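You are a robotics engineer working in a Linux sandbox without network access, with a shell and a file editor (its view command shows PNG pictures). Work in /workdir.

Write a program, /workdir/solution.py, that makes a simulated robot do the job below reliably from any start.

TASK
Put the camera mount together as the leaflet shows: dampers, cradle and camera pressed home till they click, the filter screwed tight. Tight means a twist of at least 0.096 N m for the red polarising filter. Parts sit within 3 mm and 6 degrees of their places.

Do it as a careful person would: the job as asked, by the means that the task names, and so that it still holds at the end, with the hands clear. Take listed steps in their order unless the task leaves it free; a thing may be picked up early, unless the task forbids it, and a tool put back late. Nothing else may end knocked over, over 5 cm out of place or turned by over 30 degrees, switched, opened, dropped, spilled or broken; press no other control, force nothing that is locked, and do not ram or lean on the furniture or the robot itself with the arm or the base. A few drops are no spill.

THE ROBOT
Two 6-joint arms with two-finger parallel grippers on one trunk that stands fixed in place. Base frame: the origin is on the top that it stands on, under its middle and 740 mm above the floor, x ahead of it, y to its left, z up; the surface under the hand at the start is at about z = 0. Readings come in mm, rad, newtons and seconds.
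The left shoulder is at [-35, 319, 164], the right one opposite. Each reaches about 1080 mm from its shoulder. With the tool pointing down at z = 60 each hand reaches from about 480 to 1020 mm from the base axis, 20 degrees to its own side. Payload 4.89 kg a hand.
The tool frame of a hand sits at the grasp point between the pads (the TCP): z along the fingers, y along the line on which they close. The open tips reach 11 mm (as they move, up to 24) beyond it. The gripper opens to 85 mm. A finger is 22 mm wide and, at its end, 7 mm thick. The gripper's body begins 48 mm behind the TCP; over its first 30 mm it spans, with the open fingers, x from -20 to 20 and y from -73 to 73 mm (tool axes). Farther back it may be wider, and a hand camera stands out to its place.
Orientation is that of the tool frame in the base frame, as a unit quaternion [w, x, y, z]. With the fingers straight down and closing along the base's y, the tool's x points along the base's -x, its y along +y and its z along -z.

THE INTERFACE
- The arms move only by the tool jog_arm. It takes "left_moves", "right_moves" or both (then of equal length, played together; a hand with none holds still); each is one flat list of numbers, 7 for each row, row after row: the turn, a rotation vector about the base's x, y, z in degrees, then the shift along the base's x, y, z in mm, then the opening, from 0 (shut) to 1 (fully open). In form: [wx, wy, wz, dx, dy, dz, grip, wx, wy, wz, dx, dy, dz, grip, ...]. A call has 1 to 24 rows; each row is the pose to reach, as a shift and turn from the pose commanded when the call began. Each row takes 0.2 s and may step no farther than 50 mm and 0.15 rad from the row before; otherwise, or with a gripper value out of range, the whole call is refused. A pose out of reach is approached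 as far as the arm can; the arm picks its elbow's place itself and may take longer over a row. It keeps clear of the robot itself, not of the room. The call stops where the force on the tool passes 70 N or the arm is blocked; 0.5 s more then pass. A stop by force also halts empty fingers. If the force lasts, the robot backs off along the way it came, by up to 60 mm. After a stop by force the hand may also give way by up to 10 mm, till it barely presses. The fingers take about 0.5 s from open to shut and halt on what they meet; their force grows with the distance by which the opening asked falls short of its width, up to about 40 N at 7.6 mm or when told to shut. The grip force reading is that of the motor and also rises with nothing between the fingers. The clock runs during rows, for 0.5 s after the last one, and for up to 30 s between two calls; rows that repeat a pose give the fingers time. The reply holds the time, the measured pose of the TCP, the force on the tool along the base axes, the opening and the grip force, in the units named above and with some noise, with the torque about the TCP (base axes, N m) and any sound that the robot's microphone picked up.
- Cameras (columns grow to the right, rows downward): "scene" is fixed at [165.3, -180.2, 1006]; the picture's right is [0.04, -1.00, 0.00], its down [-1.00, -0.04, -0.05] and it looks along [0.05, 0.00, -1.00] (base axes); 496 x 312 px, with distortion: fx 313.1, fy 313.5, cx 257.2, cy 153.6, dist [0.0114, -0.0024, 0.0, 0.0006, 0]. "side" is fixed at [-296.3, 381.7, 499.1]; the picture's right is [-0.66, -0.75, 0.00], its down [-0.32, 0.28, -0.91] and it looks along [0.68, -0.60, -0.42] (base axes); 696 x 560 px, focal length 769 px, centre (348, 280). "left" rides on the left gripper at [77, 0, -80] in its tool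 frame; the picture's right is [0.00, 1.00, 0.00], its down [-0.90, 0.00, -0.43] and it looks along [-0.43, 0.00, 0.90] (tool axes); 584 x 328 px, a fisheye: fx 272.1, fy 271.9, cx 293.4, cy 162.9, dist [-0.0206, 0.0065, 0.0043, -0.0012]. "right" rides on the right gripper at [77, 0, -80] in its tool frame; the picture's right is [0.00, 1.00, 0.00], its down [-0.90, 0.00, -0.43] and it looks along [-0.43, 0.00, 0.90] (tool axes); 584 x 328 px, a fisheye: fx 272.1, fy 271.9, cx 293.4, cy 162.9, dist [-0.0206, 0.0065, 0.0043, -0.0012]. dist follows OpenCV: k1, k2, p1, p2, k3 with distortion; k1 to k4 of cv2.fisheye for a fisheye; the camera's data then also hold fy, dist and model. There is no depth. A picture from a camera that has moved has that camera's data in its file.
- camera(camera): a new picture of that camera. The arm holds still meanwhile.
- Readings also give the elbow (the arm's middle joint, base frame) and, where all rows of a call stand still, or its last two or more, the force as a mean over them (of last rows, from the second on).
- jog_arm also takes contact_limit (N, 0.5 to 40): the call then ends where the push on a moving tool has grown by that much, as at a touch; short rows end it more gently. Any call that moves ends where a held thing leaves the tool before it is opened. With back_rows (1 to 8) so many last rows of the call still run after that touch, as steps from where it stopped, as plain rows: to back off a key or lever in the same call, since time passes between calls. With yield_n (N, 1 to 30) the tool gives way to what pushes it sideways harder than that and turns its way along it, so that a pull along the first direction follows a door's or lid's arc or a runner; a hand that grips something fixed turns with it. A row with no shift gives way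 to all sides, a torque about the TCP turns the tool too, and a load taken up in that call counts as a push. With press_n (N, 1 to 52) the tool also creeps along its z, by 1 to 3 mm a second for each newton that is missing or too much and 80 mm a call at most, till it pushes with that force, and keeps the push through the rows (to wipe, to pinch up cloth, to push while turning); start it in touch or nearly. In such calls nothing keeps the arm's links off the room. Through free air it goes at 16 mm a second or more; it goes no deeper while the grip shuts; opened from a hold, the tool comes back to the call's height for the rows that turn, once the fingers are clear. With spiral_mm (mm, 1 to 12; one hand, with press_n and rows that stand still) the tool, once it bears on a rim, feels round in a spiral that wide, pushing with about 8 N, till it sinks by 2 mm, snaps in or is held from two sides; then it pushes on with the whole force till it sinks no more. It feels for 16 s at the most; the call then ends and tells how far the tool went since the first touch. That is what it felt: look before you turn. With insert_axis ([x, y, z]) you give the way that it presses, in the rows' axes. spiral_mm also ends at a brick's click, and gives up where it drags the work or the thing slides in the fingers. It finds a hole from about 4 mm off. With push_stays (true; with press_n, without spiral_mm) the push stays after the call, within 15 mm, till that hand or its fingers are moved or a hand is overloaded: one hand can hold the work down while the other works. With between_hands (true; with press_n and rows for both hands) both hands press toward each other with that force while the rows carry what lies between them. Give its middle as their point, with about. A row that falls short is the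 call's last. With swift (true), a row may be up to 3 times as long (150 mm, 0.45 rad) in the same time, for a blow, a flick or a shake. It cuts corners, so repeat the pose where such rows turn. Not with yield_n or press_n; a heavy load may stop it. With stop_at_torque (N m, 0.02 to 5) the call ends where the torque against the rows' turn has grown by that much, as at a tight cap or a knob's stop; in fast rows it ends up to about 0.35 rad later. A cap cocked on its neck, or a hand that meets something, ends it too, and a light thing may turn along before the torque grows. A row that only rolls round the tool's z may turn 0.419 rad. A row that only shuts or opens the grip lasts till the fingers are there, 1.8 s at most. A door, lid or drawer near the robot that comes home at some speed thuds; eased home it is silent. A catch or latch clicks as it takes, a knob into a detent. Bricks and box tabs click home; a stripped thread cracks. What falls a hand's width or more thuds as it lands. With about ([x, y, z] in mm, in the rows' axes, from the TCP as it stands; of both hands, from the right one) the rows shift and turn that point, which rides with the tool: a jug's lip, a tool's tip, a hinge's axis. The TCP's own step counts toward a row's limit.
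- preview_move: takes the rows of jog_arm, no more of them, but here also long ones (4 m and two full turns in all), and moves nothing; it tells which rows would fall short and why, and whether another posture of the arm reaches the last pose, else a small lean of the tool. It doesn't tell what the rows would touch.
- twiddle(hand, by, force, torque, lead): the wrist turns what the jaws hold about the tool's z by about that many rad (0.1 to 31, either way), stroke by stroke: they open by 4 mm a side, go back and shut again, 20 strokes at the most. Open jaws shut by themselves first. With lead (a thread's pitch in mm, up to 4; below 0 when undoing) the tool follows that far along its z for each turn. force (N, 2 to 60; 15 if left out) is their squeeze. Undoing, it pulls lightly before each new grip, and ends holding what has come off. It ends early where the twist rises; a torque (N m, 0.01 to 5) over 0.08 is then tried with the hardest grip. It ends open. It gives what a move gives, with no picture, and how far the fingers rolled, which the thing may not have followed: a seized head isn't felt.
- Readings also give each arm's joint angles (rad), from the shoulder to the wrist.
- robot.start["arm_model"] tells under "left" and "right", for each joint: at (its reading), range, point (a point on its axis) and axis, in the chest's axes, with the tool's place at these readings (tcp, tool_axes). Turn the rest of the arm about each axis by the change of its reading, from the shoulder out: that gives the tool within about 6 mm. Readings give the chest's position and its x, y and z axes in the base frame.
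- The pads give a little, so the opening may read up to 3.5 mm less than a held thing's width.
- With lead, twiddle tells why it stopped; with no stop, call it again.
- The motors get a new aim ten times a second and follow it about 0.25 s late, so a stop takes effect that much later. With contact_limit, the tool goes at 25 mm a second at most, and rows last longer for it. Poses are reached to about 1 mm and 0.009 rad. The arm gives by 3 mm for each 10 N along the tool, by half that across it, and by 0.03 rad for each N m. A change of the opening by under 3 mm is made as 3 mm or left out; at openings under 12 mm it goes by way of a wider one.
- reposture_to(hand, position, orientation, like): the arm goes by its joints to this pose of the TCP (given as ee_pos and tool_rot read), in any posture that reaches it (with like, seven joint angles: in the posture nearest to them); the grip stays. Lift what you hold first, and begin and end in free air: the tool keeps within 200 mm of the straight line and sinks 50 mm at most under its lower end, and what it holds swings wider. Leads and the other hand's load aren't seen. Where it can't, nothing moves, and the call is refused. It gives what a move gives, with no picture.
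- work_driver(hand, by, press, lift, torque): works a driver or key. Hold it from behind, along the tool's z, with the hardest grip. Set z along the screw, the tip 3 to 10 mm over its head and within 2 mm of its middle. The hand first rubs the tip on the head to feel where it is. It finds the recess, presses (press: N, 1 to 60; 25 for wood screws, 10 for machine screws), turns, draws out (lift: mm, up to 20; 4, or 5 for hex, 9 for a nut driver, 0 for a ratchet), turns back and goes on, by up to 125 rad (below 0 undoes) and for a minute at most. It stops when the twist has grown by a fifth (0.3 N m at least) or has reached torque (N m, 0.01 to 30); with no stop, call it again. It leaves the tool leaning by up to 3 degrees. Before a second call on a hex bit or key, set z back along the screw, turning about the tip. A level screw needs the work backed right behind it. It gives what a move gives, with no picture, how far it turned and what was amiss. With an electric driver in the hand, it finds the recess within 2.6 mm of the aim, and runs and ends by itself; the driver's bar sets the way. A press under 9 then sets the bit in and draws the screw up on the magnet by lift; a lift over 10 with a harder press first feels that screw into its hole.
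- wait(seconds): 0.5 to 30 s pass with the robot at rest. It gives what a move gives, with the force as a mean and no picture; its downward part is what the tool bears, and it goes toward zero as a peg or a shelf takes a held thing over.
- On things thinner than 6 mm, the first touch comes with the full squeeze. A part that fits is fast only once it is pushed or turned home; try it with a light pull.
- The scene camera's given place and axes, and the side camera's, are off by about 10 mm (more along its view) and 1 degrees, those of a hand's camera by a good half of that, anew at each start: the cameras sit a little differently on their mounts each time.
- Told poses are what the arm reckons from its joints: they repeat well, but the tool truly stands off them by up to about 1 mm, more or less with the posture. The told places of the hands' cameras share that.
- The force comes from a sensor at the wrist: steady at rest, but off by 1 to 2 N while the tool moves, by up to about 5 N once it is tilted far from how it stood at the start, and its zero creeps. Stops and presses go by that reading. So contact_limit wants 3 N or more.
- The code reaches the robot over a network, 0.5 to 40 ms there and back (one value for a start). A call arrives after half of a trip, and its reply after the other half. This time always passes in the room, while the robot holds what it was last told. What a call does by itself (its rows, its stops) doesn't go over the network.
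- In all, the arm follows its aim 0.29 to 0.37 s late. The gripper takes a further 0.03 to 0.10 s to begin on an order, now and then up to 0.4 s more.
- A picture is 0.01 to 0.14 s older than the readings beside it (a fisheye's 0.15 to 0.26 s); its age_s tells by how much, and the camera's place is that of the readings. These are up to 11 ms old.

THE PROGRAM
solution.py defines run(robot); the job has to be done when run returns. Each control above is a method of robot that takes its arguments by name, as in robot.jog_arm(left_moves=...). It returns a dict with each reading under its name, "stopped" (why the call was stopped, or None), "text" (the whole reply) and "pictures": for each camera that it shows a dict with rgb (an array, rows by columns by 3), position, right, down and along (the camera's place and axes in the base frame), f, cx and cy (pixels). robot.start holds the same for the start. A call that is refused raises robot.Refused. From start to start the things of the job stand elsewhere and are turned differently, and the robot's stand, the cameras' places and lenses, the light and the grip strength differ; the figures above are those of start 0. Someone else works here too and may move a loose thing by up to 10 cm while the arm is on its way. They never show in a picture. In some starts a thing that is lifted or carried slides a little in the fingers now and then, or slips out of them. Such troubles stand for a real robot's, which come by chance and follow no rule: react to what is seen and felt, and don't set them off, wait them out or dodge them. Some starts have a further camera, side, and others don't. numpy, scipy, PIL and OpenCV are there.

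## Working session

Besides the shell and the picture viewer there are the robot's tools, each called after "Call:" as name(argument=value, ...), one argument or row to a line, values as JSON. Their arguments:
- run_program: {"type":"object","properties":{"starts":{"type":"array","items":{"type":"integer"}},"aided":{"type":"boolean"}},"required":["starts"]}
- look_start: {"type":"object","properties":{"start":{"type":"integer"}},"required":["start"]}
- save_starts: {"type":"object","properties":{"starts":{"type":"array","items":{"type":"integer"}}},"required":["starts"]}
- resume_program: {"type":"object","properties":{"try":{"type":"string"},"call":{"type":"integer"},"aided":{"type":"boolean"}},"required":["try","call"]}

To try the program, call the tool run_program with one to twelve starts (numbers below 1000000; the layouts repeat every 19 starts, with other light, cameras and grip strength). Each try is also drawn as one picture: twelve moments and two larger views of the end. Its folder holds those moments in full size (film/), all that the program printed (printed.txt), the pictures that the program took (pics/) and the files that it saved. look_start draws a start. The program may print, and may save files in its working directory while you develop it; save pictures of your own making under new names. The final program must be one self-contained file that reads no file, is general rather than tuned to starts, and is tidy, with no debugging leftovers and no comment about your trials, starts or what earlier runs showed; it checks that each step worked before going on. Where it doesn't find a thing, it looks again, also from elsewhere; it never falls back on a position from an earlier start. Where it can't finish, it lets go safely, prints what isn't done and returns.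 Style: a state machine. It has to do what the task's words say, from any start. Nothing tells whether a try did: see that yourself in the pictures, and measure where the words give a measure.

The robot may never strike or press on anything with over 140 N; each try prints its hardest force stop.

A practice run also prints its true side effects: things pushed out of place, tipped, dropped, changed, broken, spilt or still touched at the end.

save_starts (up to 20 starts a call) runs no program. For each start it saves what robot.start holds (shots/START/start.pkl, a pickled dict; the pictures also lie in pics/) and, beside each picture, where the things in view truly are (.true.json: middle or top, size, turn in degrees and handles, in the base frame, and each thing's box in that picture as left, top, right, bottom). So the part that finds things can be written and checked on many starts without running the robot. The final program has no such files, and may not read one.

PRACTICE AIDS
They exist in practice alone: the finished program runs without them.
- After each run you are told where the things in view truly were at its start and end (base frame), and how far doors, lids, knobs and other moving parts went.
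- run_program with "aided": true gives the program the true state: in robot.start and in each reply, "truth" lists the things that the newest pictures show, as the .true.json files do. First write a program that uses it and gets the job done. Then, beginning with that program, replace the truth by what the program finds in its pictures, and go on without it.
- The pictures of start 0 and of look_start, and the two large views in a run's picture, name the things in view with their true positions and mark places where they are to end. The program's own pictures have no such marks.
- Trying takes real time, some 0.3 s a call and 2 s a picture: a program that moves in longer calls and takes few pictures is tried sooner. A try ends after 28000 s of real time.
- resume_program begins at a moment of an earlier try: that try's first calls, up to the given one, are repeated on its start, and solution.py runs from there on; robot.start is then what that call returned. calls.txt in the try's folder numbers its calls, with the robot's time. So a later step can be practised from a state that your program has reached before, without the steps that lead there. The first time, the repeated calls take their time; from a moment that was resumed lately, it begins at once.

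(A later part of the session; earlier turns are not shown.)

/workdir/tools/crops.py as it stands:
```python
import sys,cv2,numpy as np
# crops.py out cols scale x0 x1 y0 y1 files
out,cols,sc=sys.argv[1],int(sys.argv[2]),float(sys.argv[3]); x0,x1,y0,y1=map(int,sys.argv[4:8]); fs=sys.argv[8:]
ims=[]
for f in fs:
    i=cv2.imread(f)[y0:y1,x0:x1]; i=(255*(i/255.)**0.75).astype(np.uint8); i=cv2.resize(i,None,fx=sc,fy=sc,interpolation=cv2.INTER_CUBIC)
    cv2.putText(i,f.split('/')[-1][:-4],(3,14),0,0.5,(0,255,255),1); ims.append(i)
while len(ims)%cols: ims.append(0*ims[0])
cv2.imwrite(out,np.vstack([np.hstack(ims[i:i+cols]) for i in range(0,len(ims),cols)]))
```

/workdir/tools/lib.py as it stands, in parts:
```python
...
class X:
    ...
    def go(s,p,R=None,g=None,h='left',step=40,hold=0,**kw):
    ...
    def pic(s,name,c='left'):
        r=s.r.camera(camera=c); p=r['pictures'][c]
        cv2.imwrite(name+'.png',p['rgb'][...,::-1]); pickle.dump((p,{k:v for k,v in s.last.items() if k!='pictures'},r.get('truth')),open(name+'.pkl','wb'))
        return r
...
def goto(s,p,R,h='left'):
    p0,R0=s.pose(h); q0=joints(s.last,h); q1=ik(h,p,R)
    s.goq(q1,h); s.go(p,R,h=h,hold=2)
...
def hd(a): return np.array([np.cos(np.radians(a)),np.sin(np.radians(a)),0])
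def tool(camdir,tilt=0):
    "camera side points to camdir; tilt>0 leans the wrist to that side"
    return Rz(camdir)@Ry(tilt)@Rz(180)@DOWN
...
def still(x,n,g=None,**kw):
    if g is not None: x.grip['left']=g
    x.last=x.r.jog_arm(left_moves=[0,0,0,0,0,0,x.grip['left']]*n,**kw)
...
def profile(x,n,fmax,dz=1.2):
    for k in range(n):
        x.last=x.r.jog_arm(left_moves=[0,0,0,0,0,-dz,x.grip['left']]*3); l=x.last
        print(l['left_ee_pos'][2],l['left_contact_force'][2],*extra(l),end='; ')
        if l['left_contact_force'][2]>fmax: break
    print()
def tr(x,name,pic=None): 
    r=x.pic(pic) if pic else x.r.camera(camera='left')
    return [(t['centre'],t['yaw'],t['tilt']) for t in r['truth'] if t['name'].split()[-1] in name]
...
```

View /workdir/v/a.png

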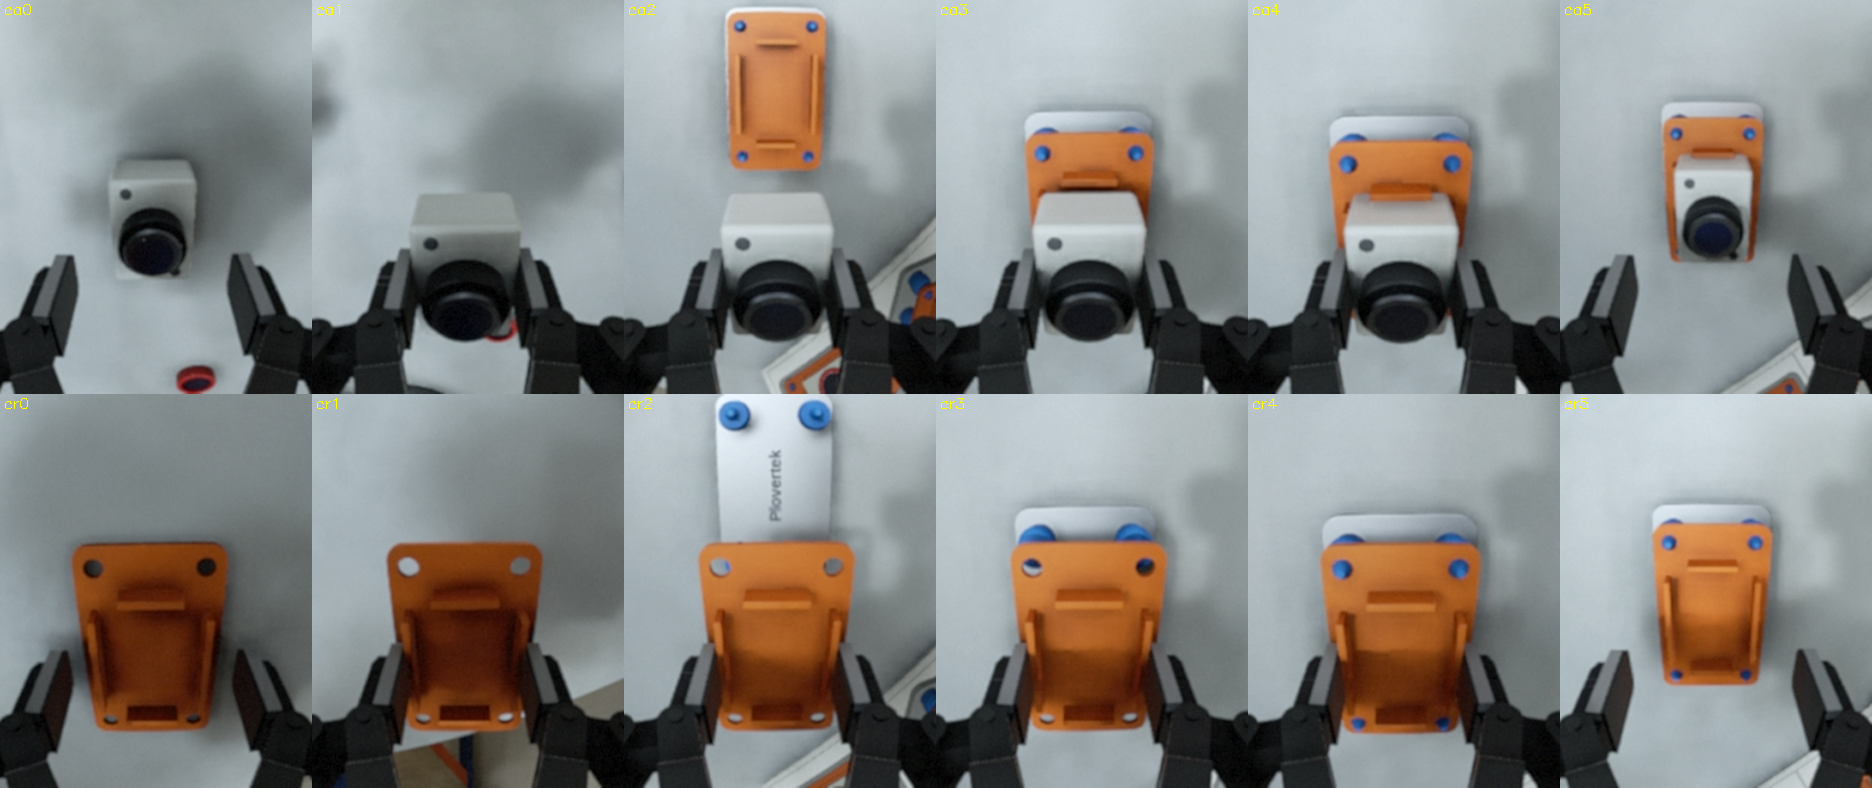

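```bash
cd /workdir; cat tools/lib.py > solution.py; cat >> solution.py <<'E'
def run(robot):
    x=X(robot); x.grip['left']=0.65; C=np.array([364.,-114,0])
    P=np.array([194,-237,0]); R=tool(127)
    x.goto(P+[0,0,140],R); x.go(P+[0,0,50],R,hold=2); x.go(P+[0,0,25],R,step=8,hold=2); x.pic('f0'); x.still(4,0); x.b('grip'); x.go(P+[0,0,140],R,hold=2); x.pic('f1')
    R=tool(270); x.goto(C+[0,0,150]-60*hd(270),R); x.pic('f2'); x.go(C+[0,0,105],R,hold=2); x.go(C+[0,0,105],R,hold=2); x.pic('f3'); print(x.last['left_joint angles'])
    profile(x,16,5); x.pic('f4')
    for k in range(7):
        rows=[]
        for j in range(1,6): rows+=[0,0,-8.*j,0,0,0,0]
        x.last=robot.jog_arm(left_moves=rows,press_n=10,stop_at_torque=0.15); x.b('turn')
    print(tr(x,['plate','filter'],'f5'))
    for k in range(3):
        x.last=robot.twiddle(hand='left',by=6.3,torque=0.13,lead=1.0,force=20); x.b('tw'); print(tr(x,['plate','filter'],f'f{6+k}'))
E
```

```text
(no output)
```

Call:
resume_program(
  try="runs/010_start10",
  call=284,
  aided=true,
)

```text
start 10: the program ran to its end; ended at 589 s after 37 calls; force stops 0; side effects: none; picture: runs/011_start10/film.png
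truly, at the start (base frame, mm): mount plate middle [361.0, -113.0, 8.0], turned 126.0 degrees; blue rubber damper middle [363.0, 25.0, 8.0], turned -86.0 degrees; blue rubber damper middle [156.0, 8.0, 8.0], turned 129.0 degrees; blue rubber damper middle [487.0, -306.0, 8.0], turned -176.0 degrees; blue rubber damper middle [419.0, 21.0, 8.0], turned 22.0 degrees; orange camera cradle middle [374.0, -366.0, 7.0], turned -114.0 degrees; white survey camera middle [174.0, -64.0, 23.0], turned 84.0 degrees; red polarising filter middle [194.0, -237.0, 6.0], turned 64.0 degrees; camera mount leaflet middle [633.0, -161.0, 133.0], turned -90.0 degrees; thruster leaflet middle [632.0, 350.0, 133.0], turned -90.0 degrees; scrap tray middle [368.0, 150.0, 12.0], turned 0.0 degrees; yellow spinner cone middle [338.0, 350.0, 116.0], turned -90.0 degrees; knurled propeller nut middle [338.0, 350.0, 96.0], turned -90.0 degrees; blue clamp washer middle [338.0, 350.0, 85.0], turned -90.0 degrees; new propeller middle [338.0, 350.0, 76.0], turned -90.0 degrees
truly, at the end (base frame, mm): mount plate middle [362.0, -112.0, 8.0], turned -154.0 degrees; blue rubber damper middle [334.0, -149.0, 22.0], turned -25.0 degrees; blue rubber damper middle [316.0, -111.0, 22.0], turned -46.0 degrees; blue rubber damper middle [408.0, -113.0, 22.0], turned 10.0 degrees; blue rubber damper middle [390.0, -76.0, 22.0], turned -6.0 degrees; orange camera cradle middle [362.0, -112.0, 34.0], turned 26.0 degrees; white survey camera middle [362.0, -112.0, 53.0], turned -154.0 degrees; red polarising filter middle [362.0, -112.0, 78.0], turned -79.0 degrees; camera mount leaflet middle [633.0, -161.0, 133.0], turned -90.0 degrees; scrap tray middle [368.0, 150.0, 12.0], turned 0.0 degrees
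grip [194.6, -237.4, 25.1] F [0.3, 0.6, 0.2] M [-0.09, 0.0, 0.0] gap 32.3 39.0 
[0.834, 0.405, 0.0, 1.724, 2.129, 1.573, 2.405]
104.2 -0.4; 102.9 0.0; 101.7 0.2; 100.8 0.3; 99.8 0.5; 99.8 2.9; 99.8 7.7; 
turn [364.1, -114.4, 99.6] F [-0.8, 2.6, 10.0] M [-0.1, 0.05, 0.04] gap 32.3 40.3 
turn [364.4, -114.5, 99.5] F [-0.8, -1.1, 9.0] M [0.02, 0.05, 0.03] gap 32.3 39.5 
turn [364.4, -115.1, 99.7] F [-1.5, -0.2, 10.5] M [-0.19, 0.04, 0.03] gap 32.3 39.4 
turn [364.2, -115.4, 99.6] F [-1.8, -0.7, 11.2] M [-0.14, 0.01, 0.06] gap 32.3 38.9 
turn [363.7, -115.2, 99.3] F [-0.7, -3.1, 8.6] M [-0.26, 0.1, 0.05] gap 32.3 39.8 
turn [363.6, -114.8, 99.2] F [-3.5, -0.1, 9.2] M [-0.06, 0.06, 0.01] gap 32.3 39.8 
turn [363.5, -114.3, 99.1] F [-3.2, -0.3, 9.9] M [-0.01, 0.05, 0.02] gap 32.3 40.5 
[([365.0, -114.0, 8.0], 127.0, 0), ([365.0, -114.0, 80.0], -77.0, 0)]
tw [363.8, -114.2, 98.3] F [0.1, 1.0, 0.0] M [-0.16, -0.02, 0.0] gap 48.3 0.1 ['fingers rolled: 6.301', 'strokes: 3']
[([364.0, -114.0, 8.0], 127.0, 0), ([364.0, -114.0, 79.0], -78.0, 0)]
tw [364.3, -113.4, 97.4] F [0.0, 0.3, 0.0] M [-0.05, -0.03, 0.0] gap 48.3 0.0 ['fingers rolled: 6.301', 'strokes: 3']
[([364.0, -113.0, 8.0], 124.0, 0), ([364.0, -113.0, 78.0], -79.0, 0)]
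tw [363.1, -112.2, 97.9] F [-0.2, 0.7, -0.1] M [-0.08, -0.07, 0.01] gap 48.3 0.0 ['fingers rolled: 6.301', 'strokes: 3']
[([362.0, -112.0, 8.0], -154.0, 0), ([362.0, -112.0, 78.0], -79.0, 0)]
```

```bash
cd /workdir; tail -32 runs/011_start10/calls.txt | tr '\n' ';'; python3 tools/crops.py v/a.png 5 1.2 170 430 0 328 runs/011_start10/f?.png
```

```text
290 464.6 s jog_arm;291 466.3 s jog_arm;292 466.3 s camera;293 471.8 s jog_arm;294 476.2 s jog_arm;295 477.5 s jog_arm;296 477.5 s camera;297 479.1 s jog_arm;298 480.4 s jog_arm;299 480.4 s camera;300 481.7 s jog_arm;301 483.0 s jog_arm;302 484.3 s jog_arm;303 485.6 s jog_arm;304 486.9 s jog_arm;305 488.2 s jog_arm;306 489.5 s jog_arm;307 489.5 s camera;308 491.2 s jog_arm;309 492.9 s jog_arm;310 494.6 s jog_arm;311 496.3 s jog_arm;312 498.0 s jog_arm;313 499.7 s jog_arm;314 501.4 s jog_arm;315 501.4 s camera;316 530.0 s twiddle;317 530.0 s camera;318 559.1 s twiddle;319 559.1 s camera;320 588.5 s twiddle;321 588.6 s camera;
```

View /workdir/v/a.png

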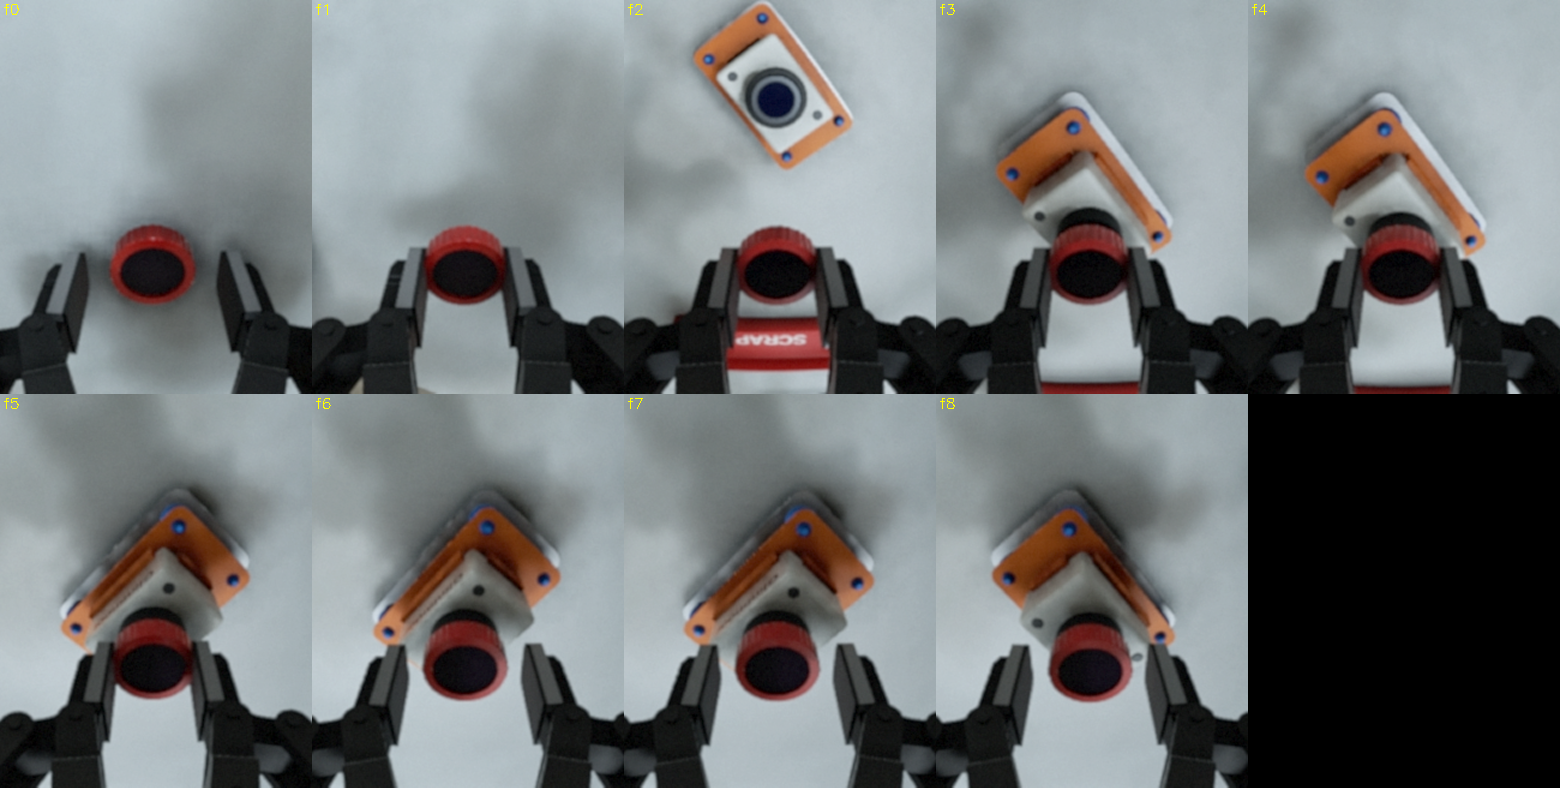

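```bash
cd /workdir && ls && ls tools runs | head -80 && cat tools/lib.py
```

```text
pics
runs
shots
solution.py
start0
tools
v
runs:
002_start0
003_start10
004_start10
005_start0
005_start1
005_start10
005_start12
005_start14
005_start15
005_start17
005_start18
005_start25
005_start3
005_start7
005_start9
006_start10
007_start10
008_start10
009_start10
010_start10
011_start10

tools:
cam.py
crops.py
explib.py
kin.py
layouts.py
lib.py
sheet.py
import numpy as np, cv2, json, pickle
from scipy.spatial.transform import Rotation as Rot
def q2R(q): return Rot.from_quat([q[1],q[2],q[3],q[0]]).as_matrix()
def Rz(a): return Rot.from_euler('z',a,degrees=True).as_matrix()
def Ry(a): return Rot.from_euler('y',a,degrees=True).as_matrix()
def Rx(a): return Rot.from_euler('x',a,degrees=True).as_matrix()
DOWN=np.diag([-1.,1,-1])
class X:
    def __init__(s,robot):
        s.r=robot; s.last=robot.start; s.grip={'left':1.,'right':1.}; s.n=0
    def pose(s,h='left'): return np.array(s.last[h+'_ee_pos']),q2R(s.last[h+'_tool_rot'])
    def go(s,p,R=None,g=None,h='left',step=40,hold=0,**kw):
        p0,R0=s.pose(h); p=np.array(p,float)
        if R is None: R=R0
        if g is not None: s.grip[h]=g
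        w=Rot.from_matrix(R@R0.T).as_rotvec(); d=p-p0
        n=int(max(1,np.ceil(np.linalg.norm(d)/step),np.ceil(np.linalg.norm(w)/0.14)))
        if n+hold>24:
            s.go(p0+d/2,Rot.from_rotvec(w/2).as_matrix()@R0,g,h,step); return s.go(p,R,g,h,step,hold,**kw)
        rows=[]
        for k in list(range(1,n+1))+[n]*hold: rows+=list(np.degrees(w)*k/n)+list(d*k/n)+[s.grip[h]]
        s.last=s.r.jog_arm(**{h+'_moves':[float(x) for x in rows]},**kw)
        return s.last
    def show(s,tag='',h='left'):
        l=s.last; print(tag,l['t'],l[h+'_ee_pos'],l[h+'_tool_rot'],'F',l[h+'_contact_force'],'M',l[h+'_moment'],'gap',l[h+'_finger_gap'],l[h+'_grip_force'],l['stopped'])
    def pic(s,name,c='left'):
        r=s.r.camera(camera=c); p=r['pictures'][c]
        cv2.imwrite(name+'.png',p['rgb'][...,::-1]); pickle.dump((p,{k:v for k,v in s.last.items() if k!='pictures'},r.get('truth')),open(name+'.pkl','wb'))
        return r
BASE=np.array([60.,420.,164.]); MIR=np.diag([1.,-1,1]); UP=np.array([0,0,1.])
def fk(h,q):
    th=-q[0]; u=np.array([np.cos(th),np.sin(th),0]); n=np.array([-np.sin(th),np.cos(th),0])
    d=lambda a: np.sin(a)*u+np.cos(a)*UP
    psi=q[1]+q[2]-q[3]; a=np.cos(psi)*u-np.sin(psi)*UP
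    W=BASE+425*d(q[1])+392*d(q[1]+q[2])-134*n+100*a
    z=-d(psi)*np.sin(q[4])-n*np.cos(q[4])
    x=-a*np.cos(q[5])+np.cross(z,a)*np.sin(q[5])
    p=W+242*z
    if h=='right': p,x,z=MIR@p,MIR@x,MIR@z
    return p,np.c_[x,np.cross(z,x),z]
def ik(h,p,R):
    p=np.array(p,float); x,z=R[:,0],R[:,2]
    if h=='right': p,x,z=MIR@p,MIR@x,MIR@z
    W=p-242*z-BASE; r=np.sqrt(W[0]**2+W[1]**2-134**2); th=np.arctan2(W[1],W[0])+np.arctan2(134,r)
    u=np.array([np.cos(th),np.sin(th),0]); n=np.array([-np.sin(th),np.cos(th),0])
    q4=np.arccos(-z@n); a=np.cross(z,n)/np.sin(q4); psi=np.arctan2(-a[2],a@u)
    rr,zz=r-100*a@u,W[2]-100*a[2]; c=(rr*rr+zz*zz-425**2-392**2)/(2*425*392)
    if abs(c)>1: return None
    q2=np.arccos(c); q1=np.arctan2(rr,zz)-np.arctan2(392*np.sin(q2),425+392*c)
    return np.array([-th,q1,q2,q1+q2-psi,q4,np.arctan2(x@np.cross(z,a),-x@a)])
def joints(r,h): return np.array(r[h+'_joint angles'])[[0,1,3,4,5,6]]
def goq(s,q,h='left'):
    q0=joints(s.last,h); q=np.array(q,float)
    n=int(np.ceil(np.abs(q-q0).max()/0.05)); k=0
    while k<n:
        p0,R0=s.pose(h); rows=[]; 
        for j in range(k+1,min(n,k+24)+1):
            p,R=fk(h,q0+(q-q0)*j/n); rows+=list(Rot.from_matrix(R@R0.T).as_rotvec(degrees=True))+list(p-p0)+[s.grip[h]]
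        s.last=s.r.jog_arm(**{h+'_moves':[float(x) for x in rows]}); k+=24
        if s.last['stopped']: print('STOP',s.last['stopped']); return
X.goq=goq
_a=np.radians(25.4)
M0=np.array([[0,-np.cos(_a),-np.sin(_a)],[1,0,0],[0,-np.sin(_a),np.cos(_a)]]); C0=np.array([77.,0,-80])
def aim(cam,tgt,yaw):
    z=np.array(tgt,float)-cam; z/=np.linalg.norm(z); y=Rz(yaw)@[1,0,0]; y=y-z*(y@z); y/=np.linalg.norm(y)
    R=np.c_[np.cross(y,z),y,z]@M0.T
    return np.array(cam)-R@C0,R
def goto(s,p,R,h='left'):
    p0,R0=s.pose(h); q0=joints(s.last,h); q1=ik(h,p,R)
    s.goq(q1,h); s.go(p,R,h=h,hold=2)
X.goto=goto
def park(x):
    p,R=x.pose(); x.go([p[0],p[1],340],DOWN); x.go([380,200,340],DOWN)
    q=joints(x.last,'right')
    x.goq([max(q[0],-0.3),0,0.45,0.0,1.571,0],'right'); x.goq([1.57,0,0.45,0.0,1.571,0],'right')
def hd(a): return np.array([np.cos(np.radians(a)),np.sin(np.radians(a)),0])
def tool(camdir,tilt=0):
    "camera side points to camdir; tilt>0 leans the wrist to that side"
    return Rz(camdir)@Ry(tilt)@Rz(180)@DOWN
def things(x,name):
    return [t for t in x.r.camera(camera='left')['truth'] if t['name'].endswith(name)]
def brief(x,tag):
    l=x.last; ex=[s for s in l['text'].split('\n') if not s.startswith(('left_','right_','chest','t:','left joints','right joints'))]
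    print(tag,l['left_ee_pos'],'F',l['left_contact_force'],'M',l['left_moment'],'gap',l['left_finger_gap'],l['left_grip_force'],[e[:260] for e in ex] or '')
X.b=brief
def still(x,n,g=None,**kw):
    if g is not None: x.grip['left']=g
    x.last=x.r.jog_arm(left_moves=[0,0,0,0,0,0,x.grip['left']]*n,**kw)
X.still=still
def extra(l): return [s[:200] for s in l['text'].split('\n') if not s.startswith(('left_','right_','chest','t:','left joints','right joints'))]
def profile(x,n,fmax,dz=1.2):
    for k in range(n):
        x.last=x.r.jog_arm(left_moves=[0,0,0,0,0,-dz,x.grip['left']]*3); l=x.last
        print(l['left_ee_pos'][2],l['left_contact_force'][2],*extra(l),end='; ')
        if l['left_contact_force'][2]>fmax: break
    print()
def tr(x,name,pic=None): 
    r=x.pic(pic) if pic else x.r.camera(camera='left')
    return [(t['centre'],t['yaw'],t['tilt']) for t in r['truth'] if t['name'].split()[-1] in name]
def pin(i,c=(361,-113),yaw=126): return np.array([c[0],c[1],0])+Rz(yaw)@[(41,41,-41,-41)[i],(21,-21,-21,21)[i],0]
class View:
    def __init__(s,c,cal=np.zeros(6)):
        s.c=c; s.rgb=c['rgb']; Rc=np.c_[c['right'],c['down'],c['along']]
        u,_,vt=np.linalg.svd(Rc); s.R0=u@vt; s.p0=np.array(c['position'],float); s.set(cal)
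        s.k=np.array(c['dist']); s.F=np.array([c['f'],c['fy']]); s.C=np.array([c['cx'],c['cy']])
    def set(s,cal):
        s.p=s.p0+s.R0@cal[:3]; s.R=s.R0@Rot.from_rotvec(cal[3:]).as_matrix(); return s
    def bend(s,t): t2=t*t; return t*(1+t2*(s.k[0]+t2*(s.k[1]+t2*(s.k[2]+t2*s.k[3]))))
    def pix(s,v):
        r=np.hypot(v[...,0],v[...,1])+1e-9
        return v[...,:2]*(s.bend(np.arctan2(r,v[...,2]))/r)[...,None]*s.F+s.C
    def project(s,P): return s.pix((np.asarray(P,float)-s.p)@s.R)
    def local(s,uv):
        d=(np.asarray(uv,float)-s.C)/s.F; r=np.hypot(d[...,0],d[...,1])+1e-9; t=r.copy()
        for _ in range(6): t=t+(r-s.bend(t))
        return np.concatenate([d*(np.sin(t)/r)[...,None],np.cos(t)[...,None]],-1)
    def ray(s,uv): return s.local(uv)@s.R.T
    def on(s,uv,z):
        d=s.ray(uv); return s.p+d*((z-s.p[2])/d[...,2])[...,None]
    def rect(s,c,yaw,z,w,h,res):
        xs=np.arange(-w/2,w/2+1e-6,res); ys=np.arange(-h/2,h/2+1e-6,res); X,Y=np.meshgrid(xs,-ys)
        P=np.stack([X,Y,0*X],-1)@Rz(yaw).T+[c[0],c[1],z]; uv=s.project(P).astype(np.float32)
        return cv2.remap(s.rgb,uv[...,0],uv[...,1],cv2.INTER_CUBIC)
def load(f,cal=np.zeros(6)): return View(pickle.load(open(f,'rb'))[0],cal)
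def tri(vs,uvs):
    A=np.zeros((3,3));b=np.zeros(3)
    for v,uv in zip(vs,uvs):
        d=v.ray(uv); M=np.eye(3)-np.outer(d,d); A+=M; b+=M@v.p
    return np.linalg.solve(A,b)
def matches(vs):
    sift=cv2.SIFT_create(contrastThreshold=0.02,enable_precise_upscale=True); fs=[]
    for v in vs:
        g=cv2.cvtColor(v.rgb,cv2.COLOR_RGB2GRAY); k,d=sift.detectAndCompute(g,None)
        uv=np.array([p.pt for p in k]); sz=np.array([p.size for p in k]); ok=(sz<9)&(np.linalg.norm(uv-v.C,axis=1)<265)&((uv[:,1]<195)|(abs(uv[:,0]-v.C[0])<60))
        fs.append((uv[ok],d[ok]))
    out=[]
    for i in range(len(vs)):
        for j in range(i):
            if min(len(fs[i][0]),len(fs[j][0]))<2: continue
            m=cv2.BFMatcher().knnMatch(fs[i][1],fs[j][1],k=2); m=[a for a,b in m if a.distance<0.75*b.distance]
            if m: out.append((i,j,fs[i][0][[a.queryIdx for a in m]],fs[j][0][[a.trainIdx for a in m]]))
    return out
def pairres(vs,ms):
    R=[];PP=[]
    for i,j,a,b in ms:
        da,db=vs[i].ray(a),vs[j].ray(b); t=vs[j].p-vs[i].p; n=np.cross(da,db); nn=np.linalg.norm(n,axis=1)+1e-9
        sa=(np.cross(t,db)*n).sum(1)/nn**2; sb=(np.cross(t,da)*n).sum(1)/nn**2
        R.append(272*(n@t)/nn/np.hypot(sa,sb)); PP.append(np.c_[vs[i].p+da*sa[:,None],np.minimum(sa,sb),nn])
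    return np.concatenate(R),np.concatenate(PP)
def calibrate(vs,ms):
    from scipy.optimize import least_squares
    cal=np.zeros(6)
    for gate,fs in ((15,3),(4,1),(2,0.5)):
        [v.set(cal) for v in vs]; r,P=pairres(vs,ms); ok=(abs(r)<gate)&(P[:,3]>60)&(P[:,3]<900)&(P[:,4]>0.08)
        def f(c):
            [v.set(c) for v in vs]; return np.r_[pairres(vs,ms)[0][ok],c[:3]/20,c[3:]/0.04]
        o=least_squares(f,cal,loss='soft_l1',f_scale=fs,x_scale=[1,1,1,.003,.003,.003]); cal=o.x
    r=f(cal); J=o.jac
    return cal,ok.sum(),1.48*np.median(abs(r)),np.sqrt(np.diag(np.linalg.inv(J.T@J)))*1.48*np.median(abs(r))
```

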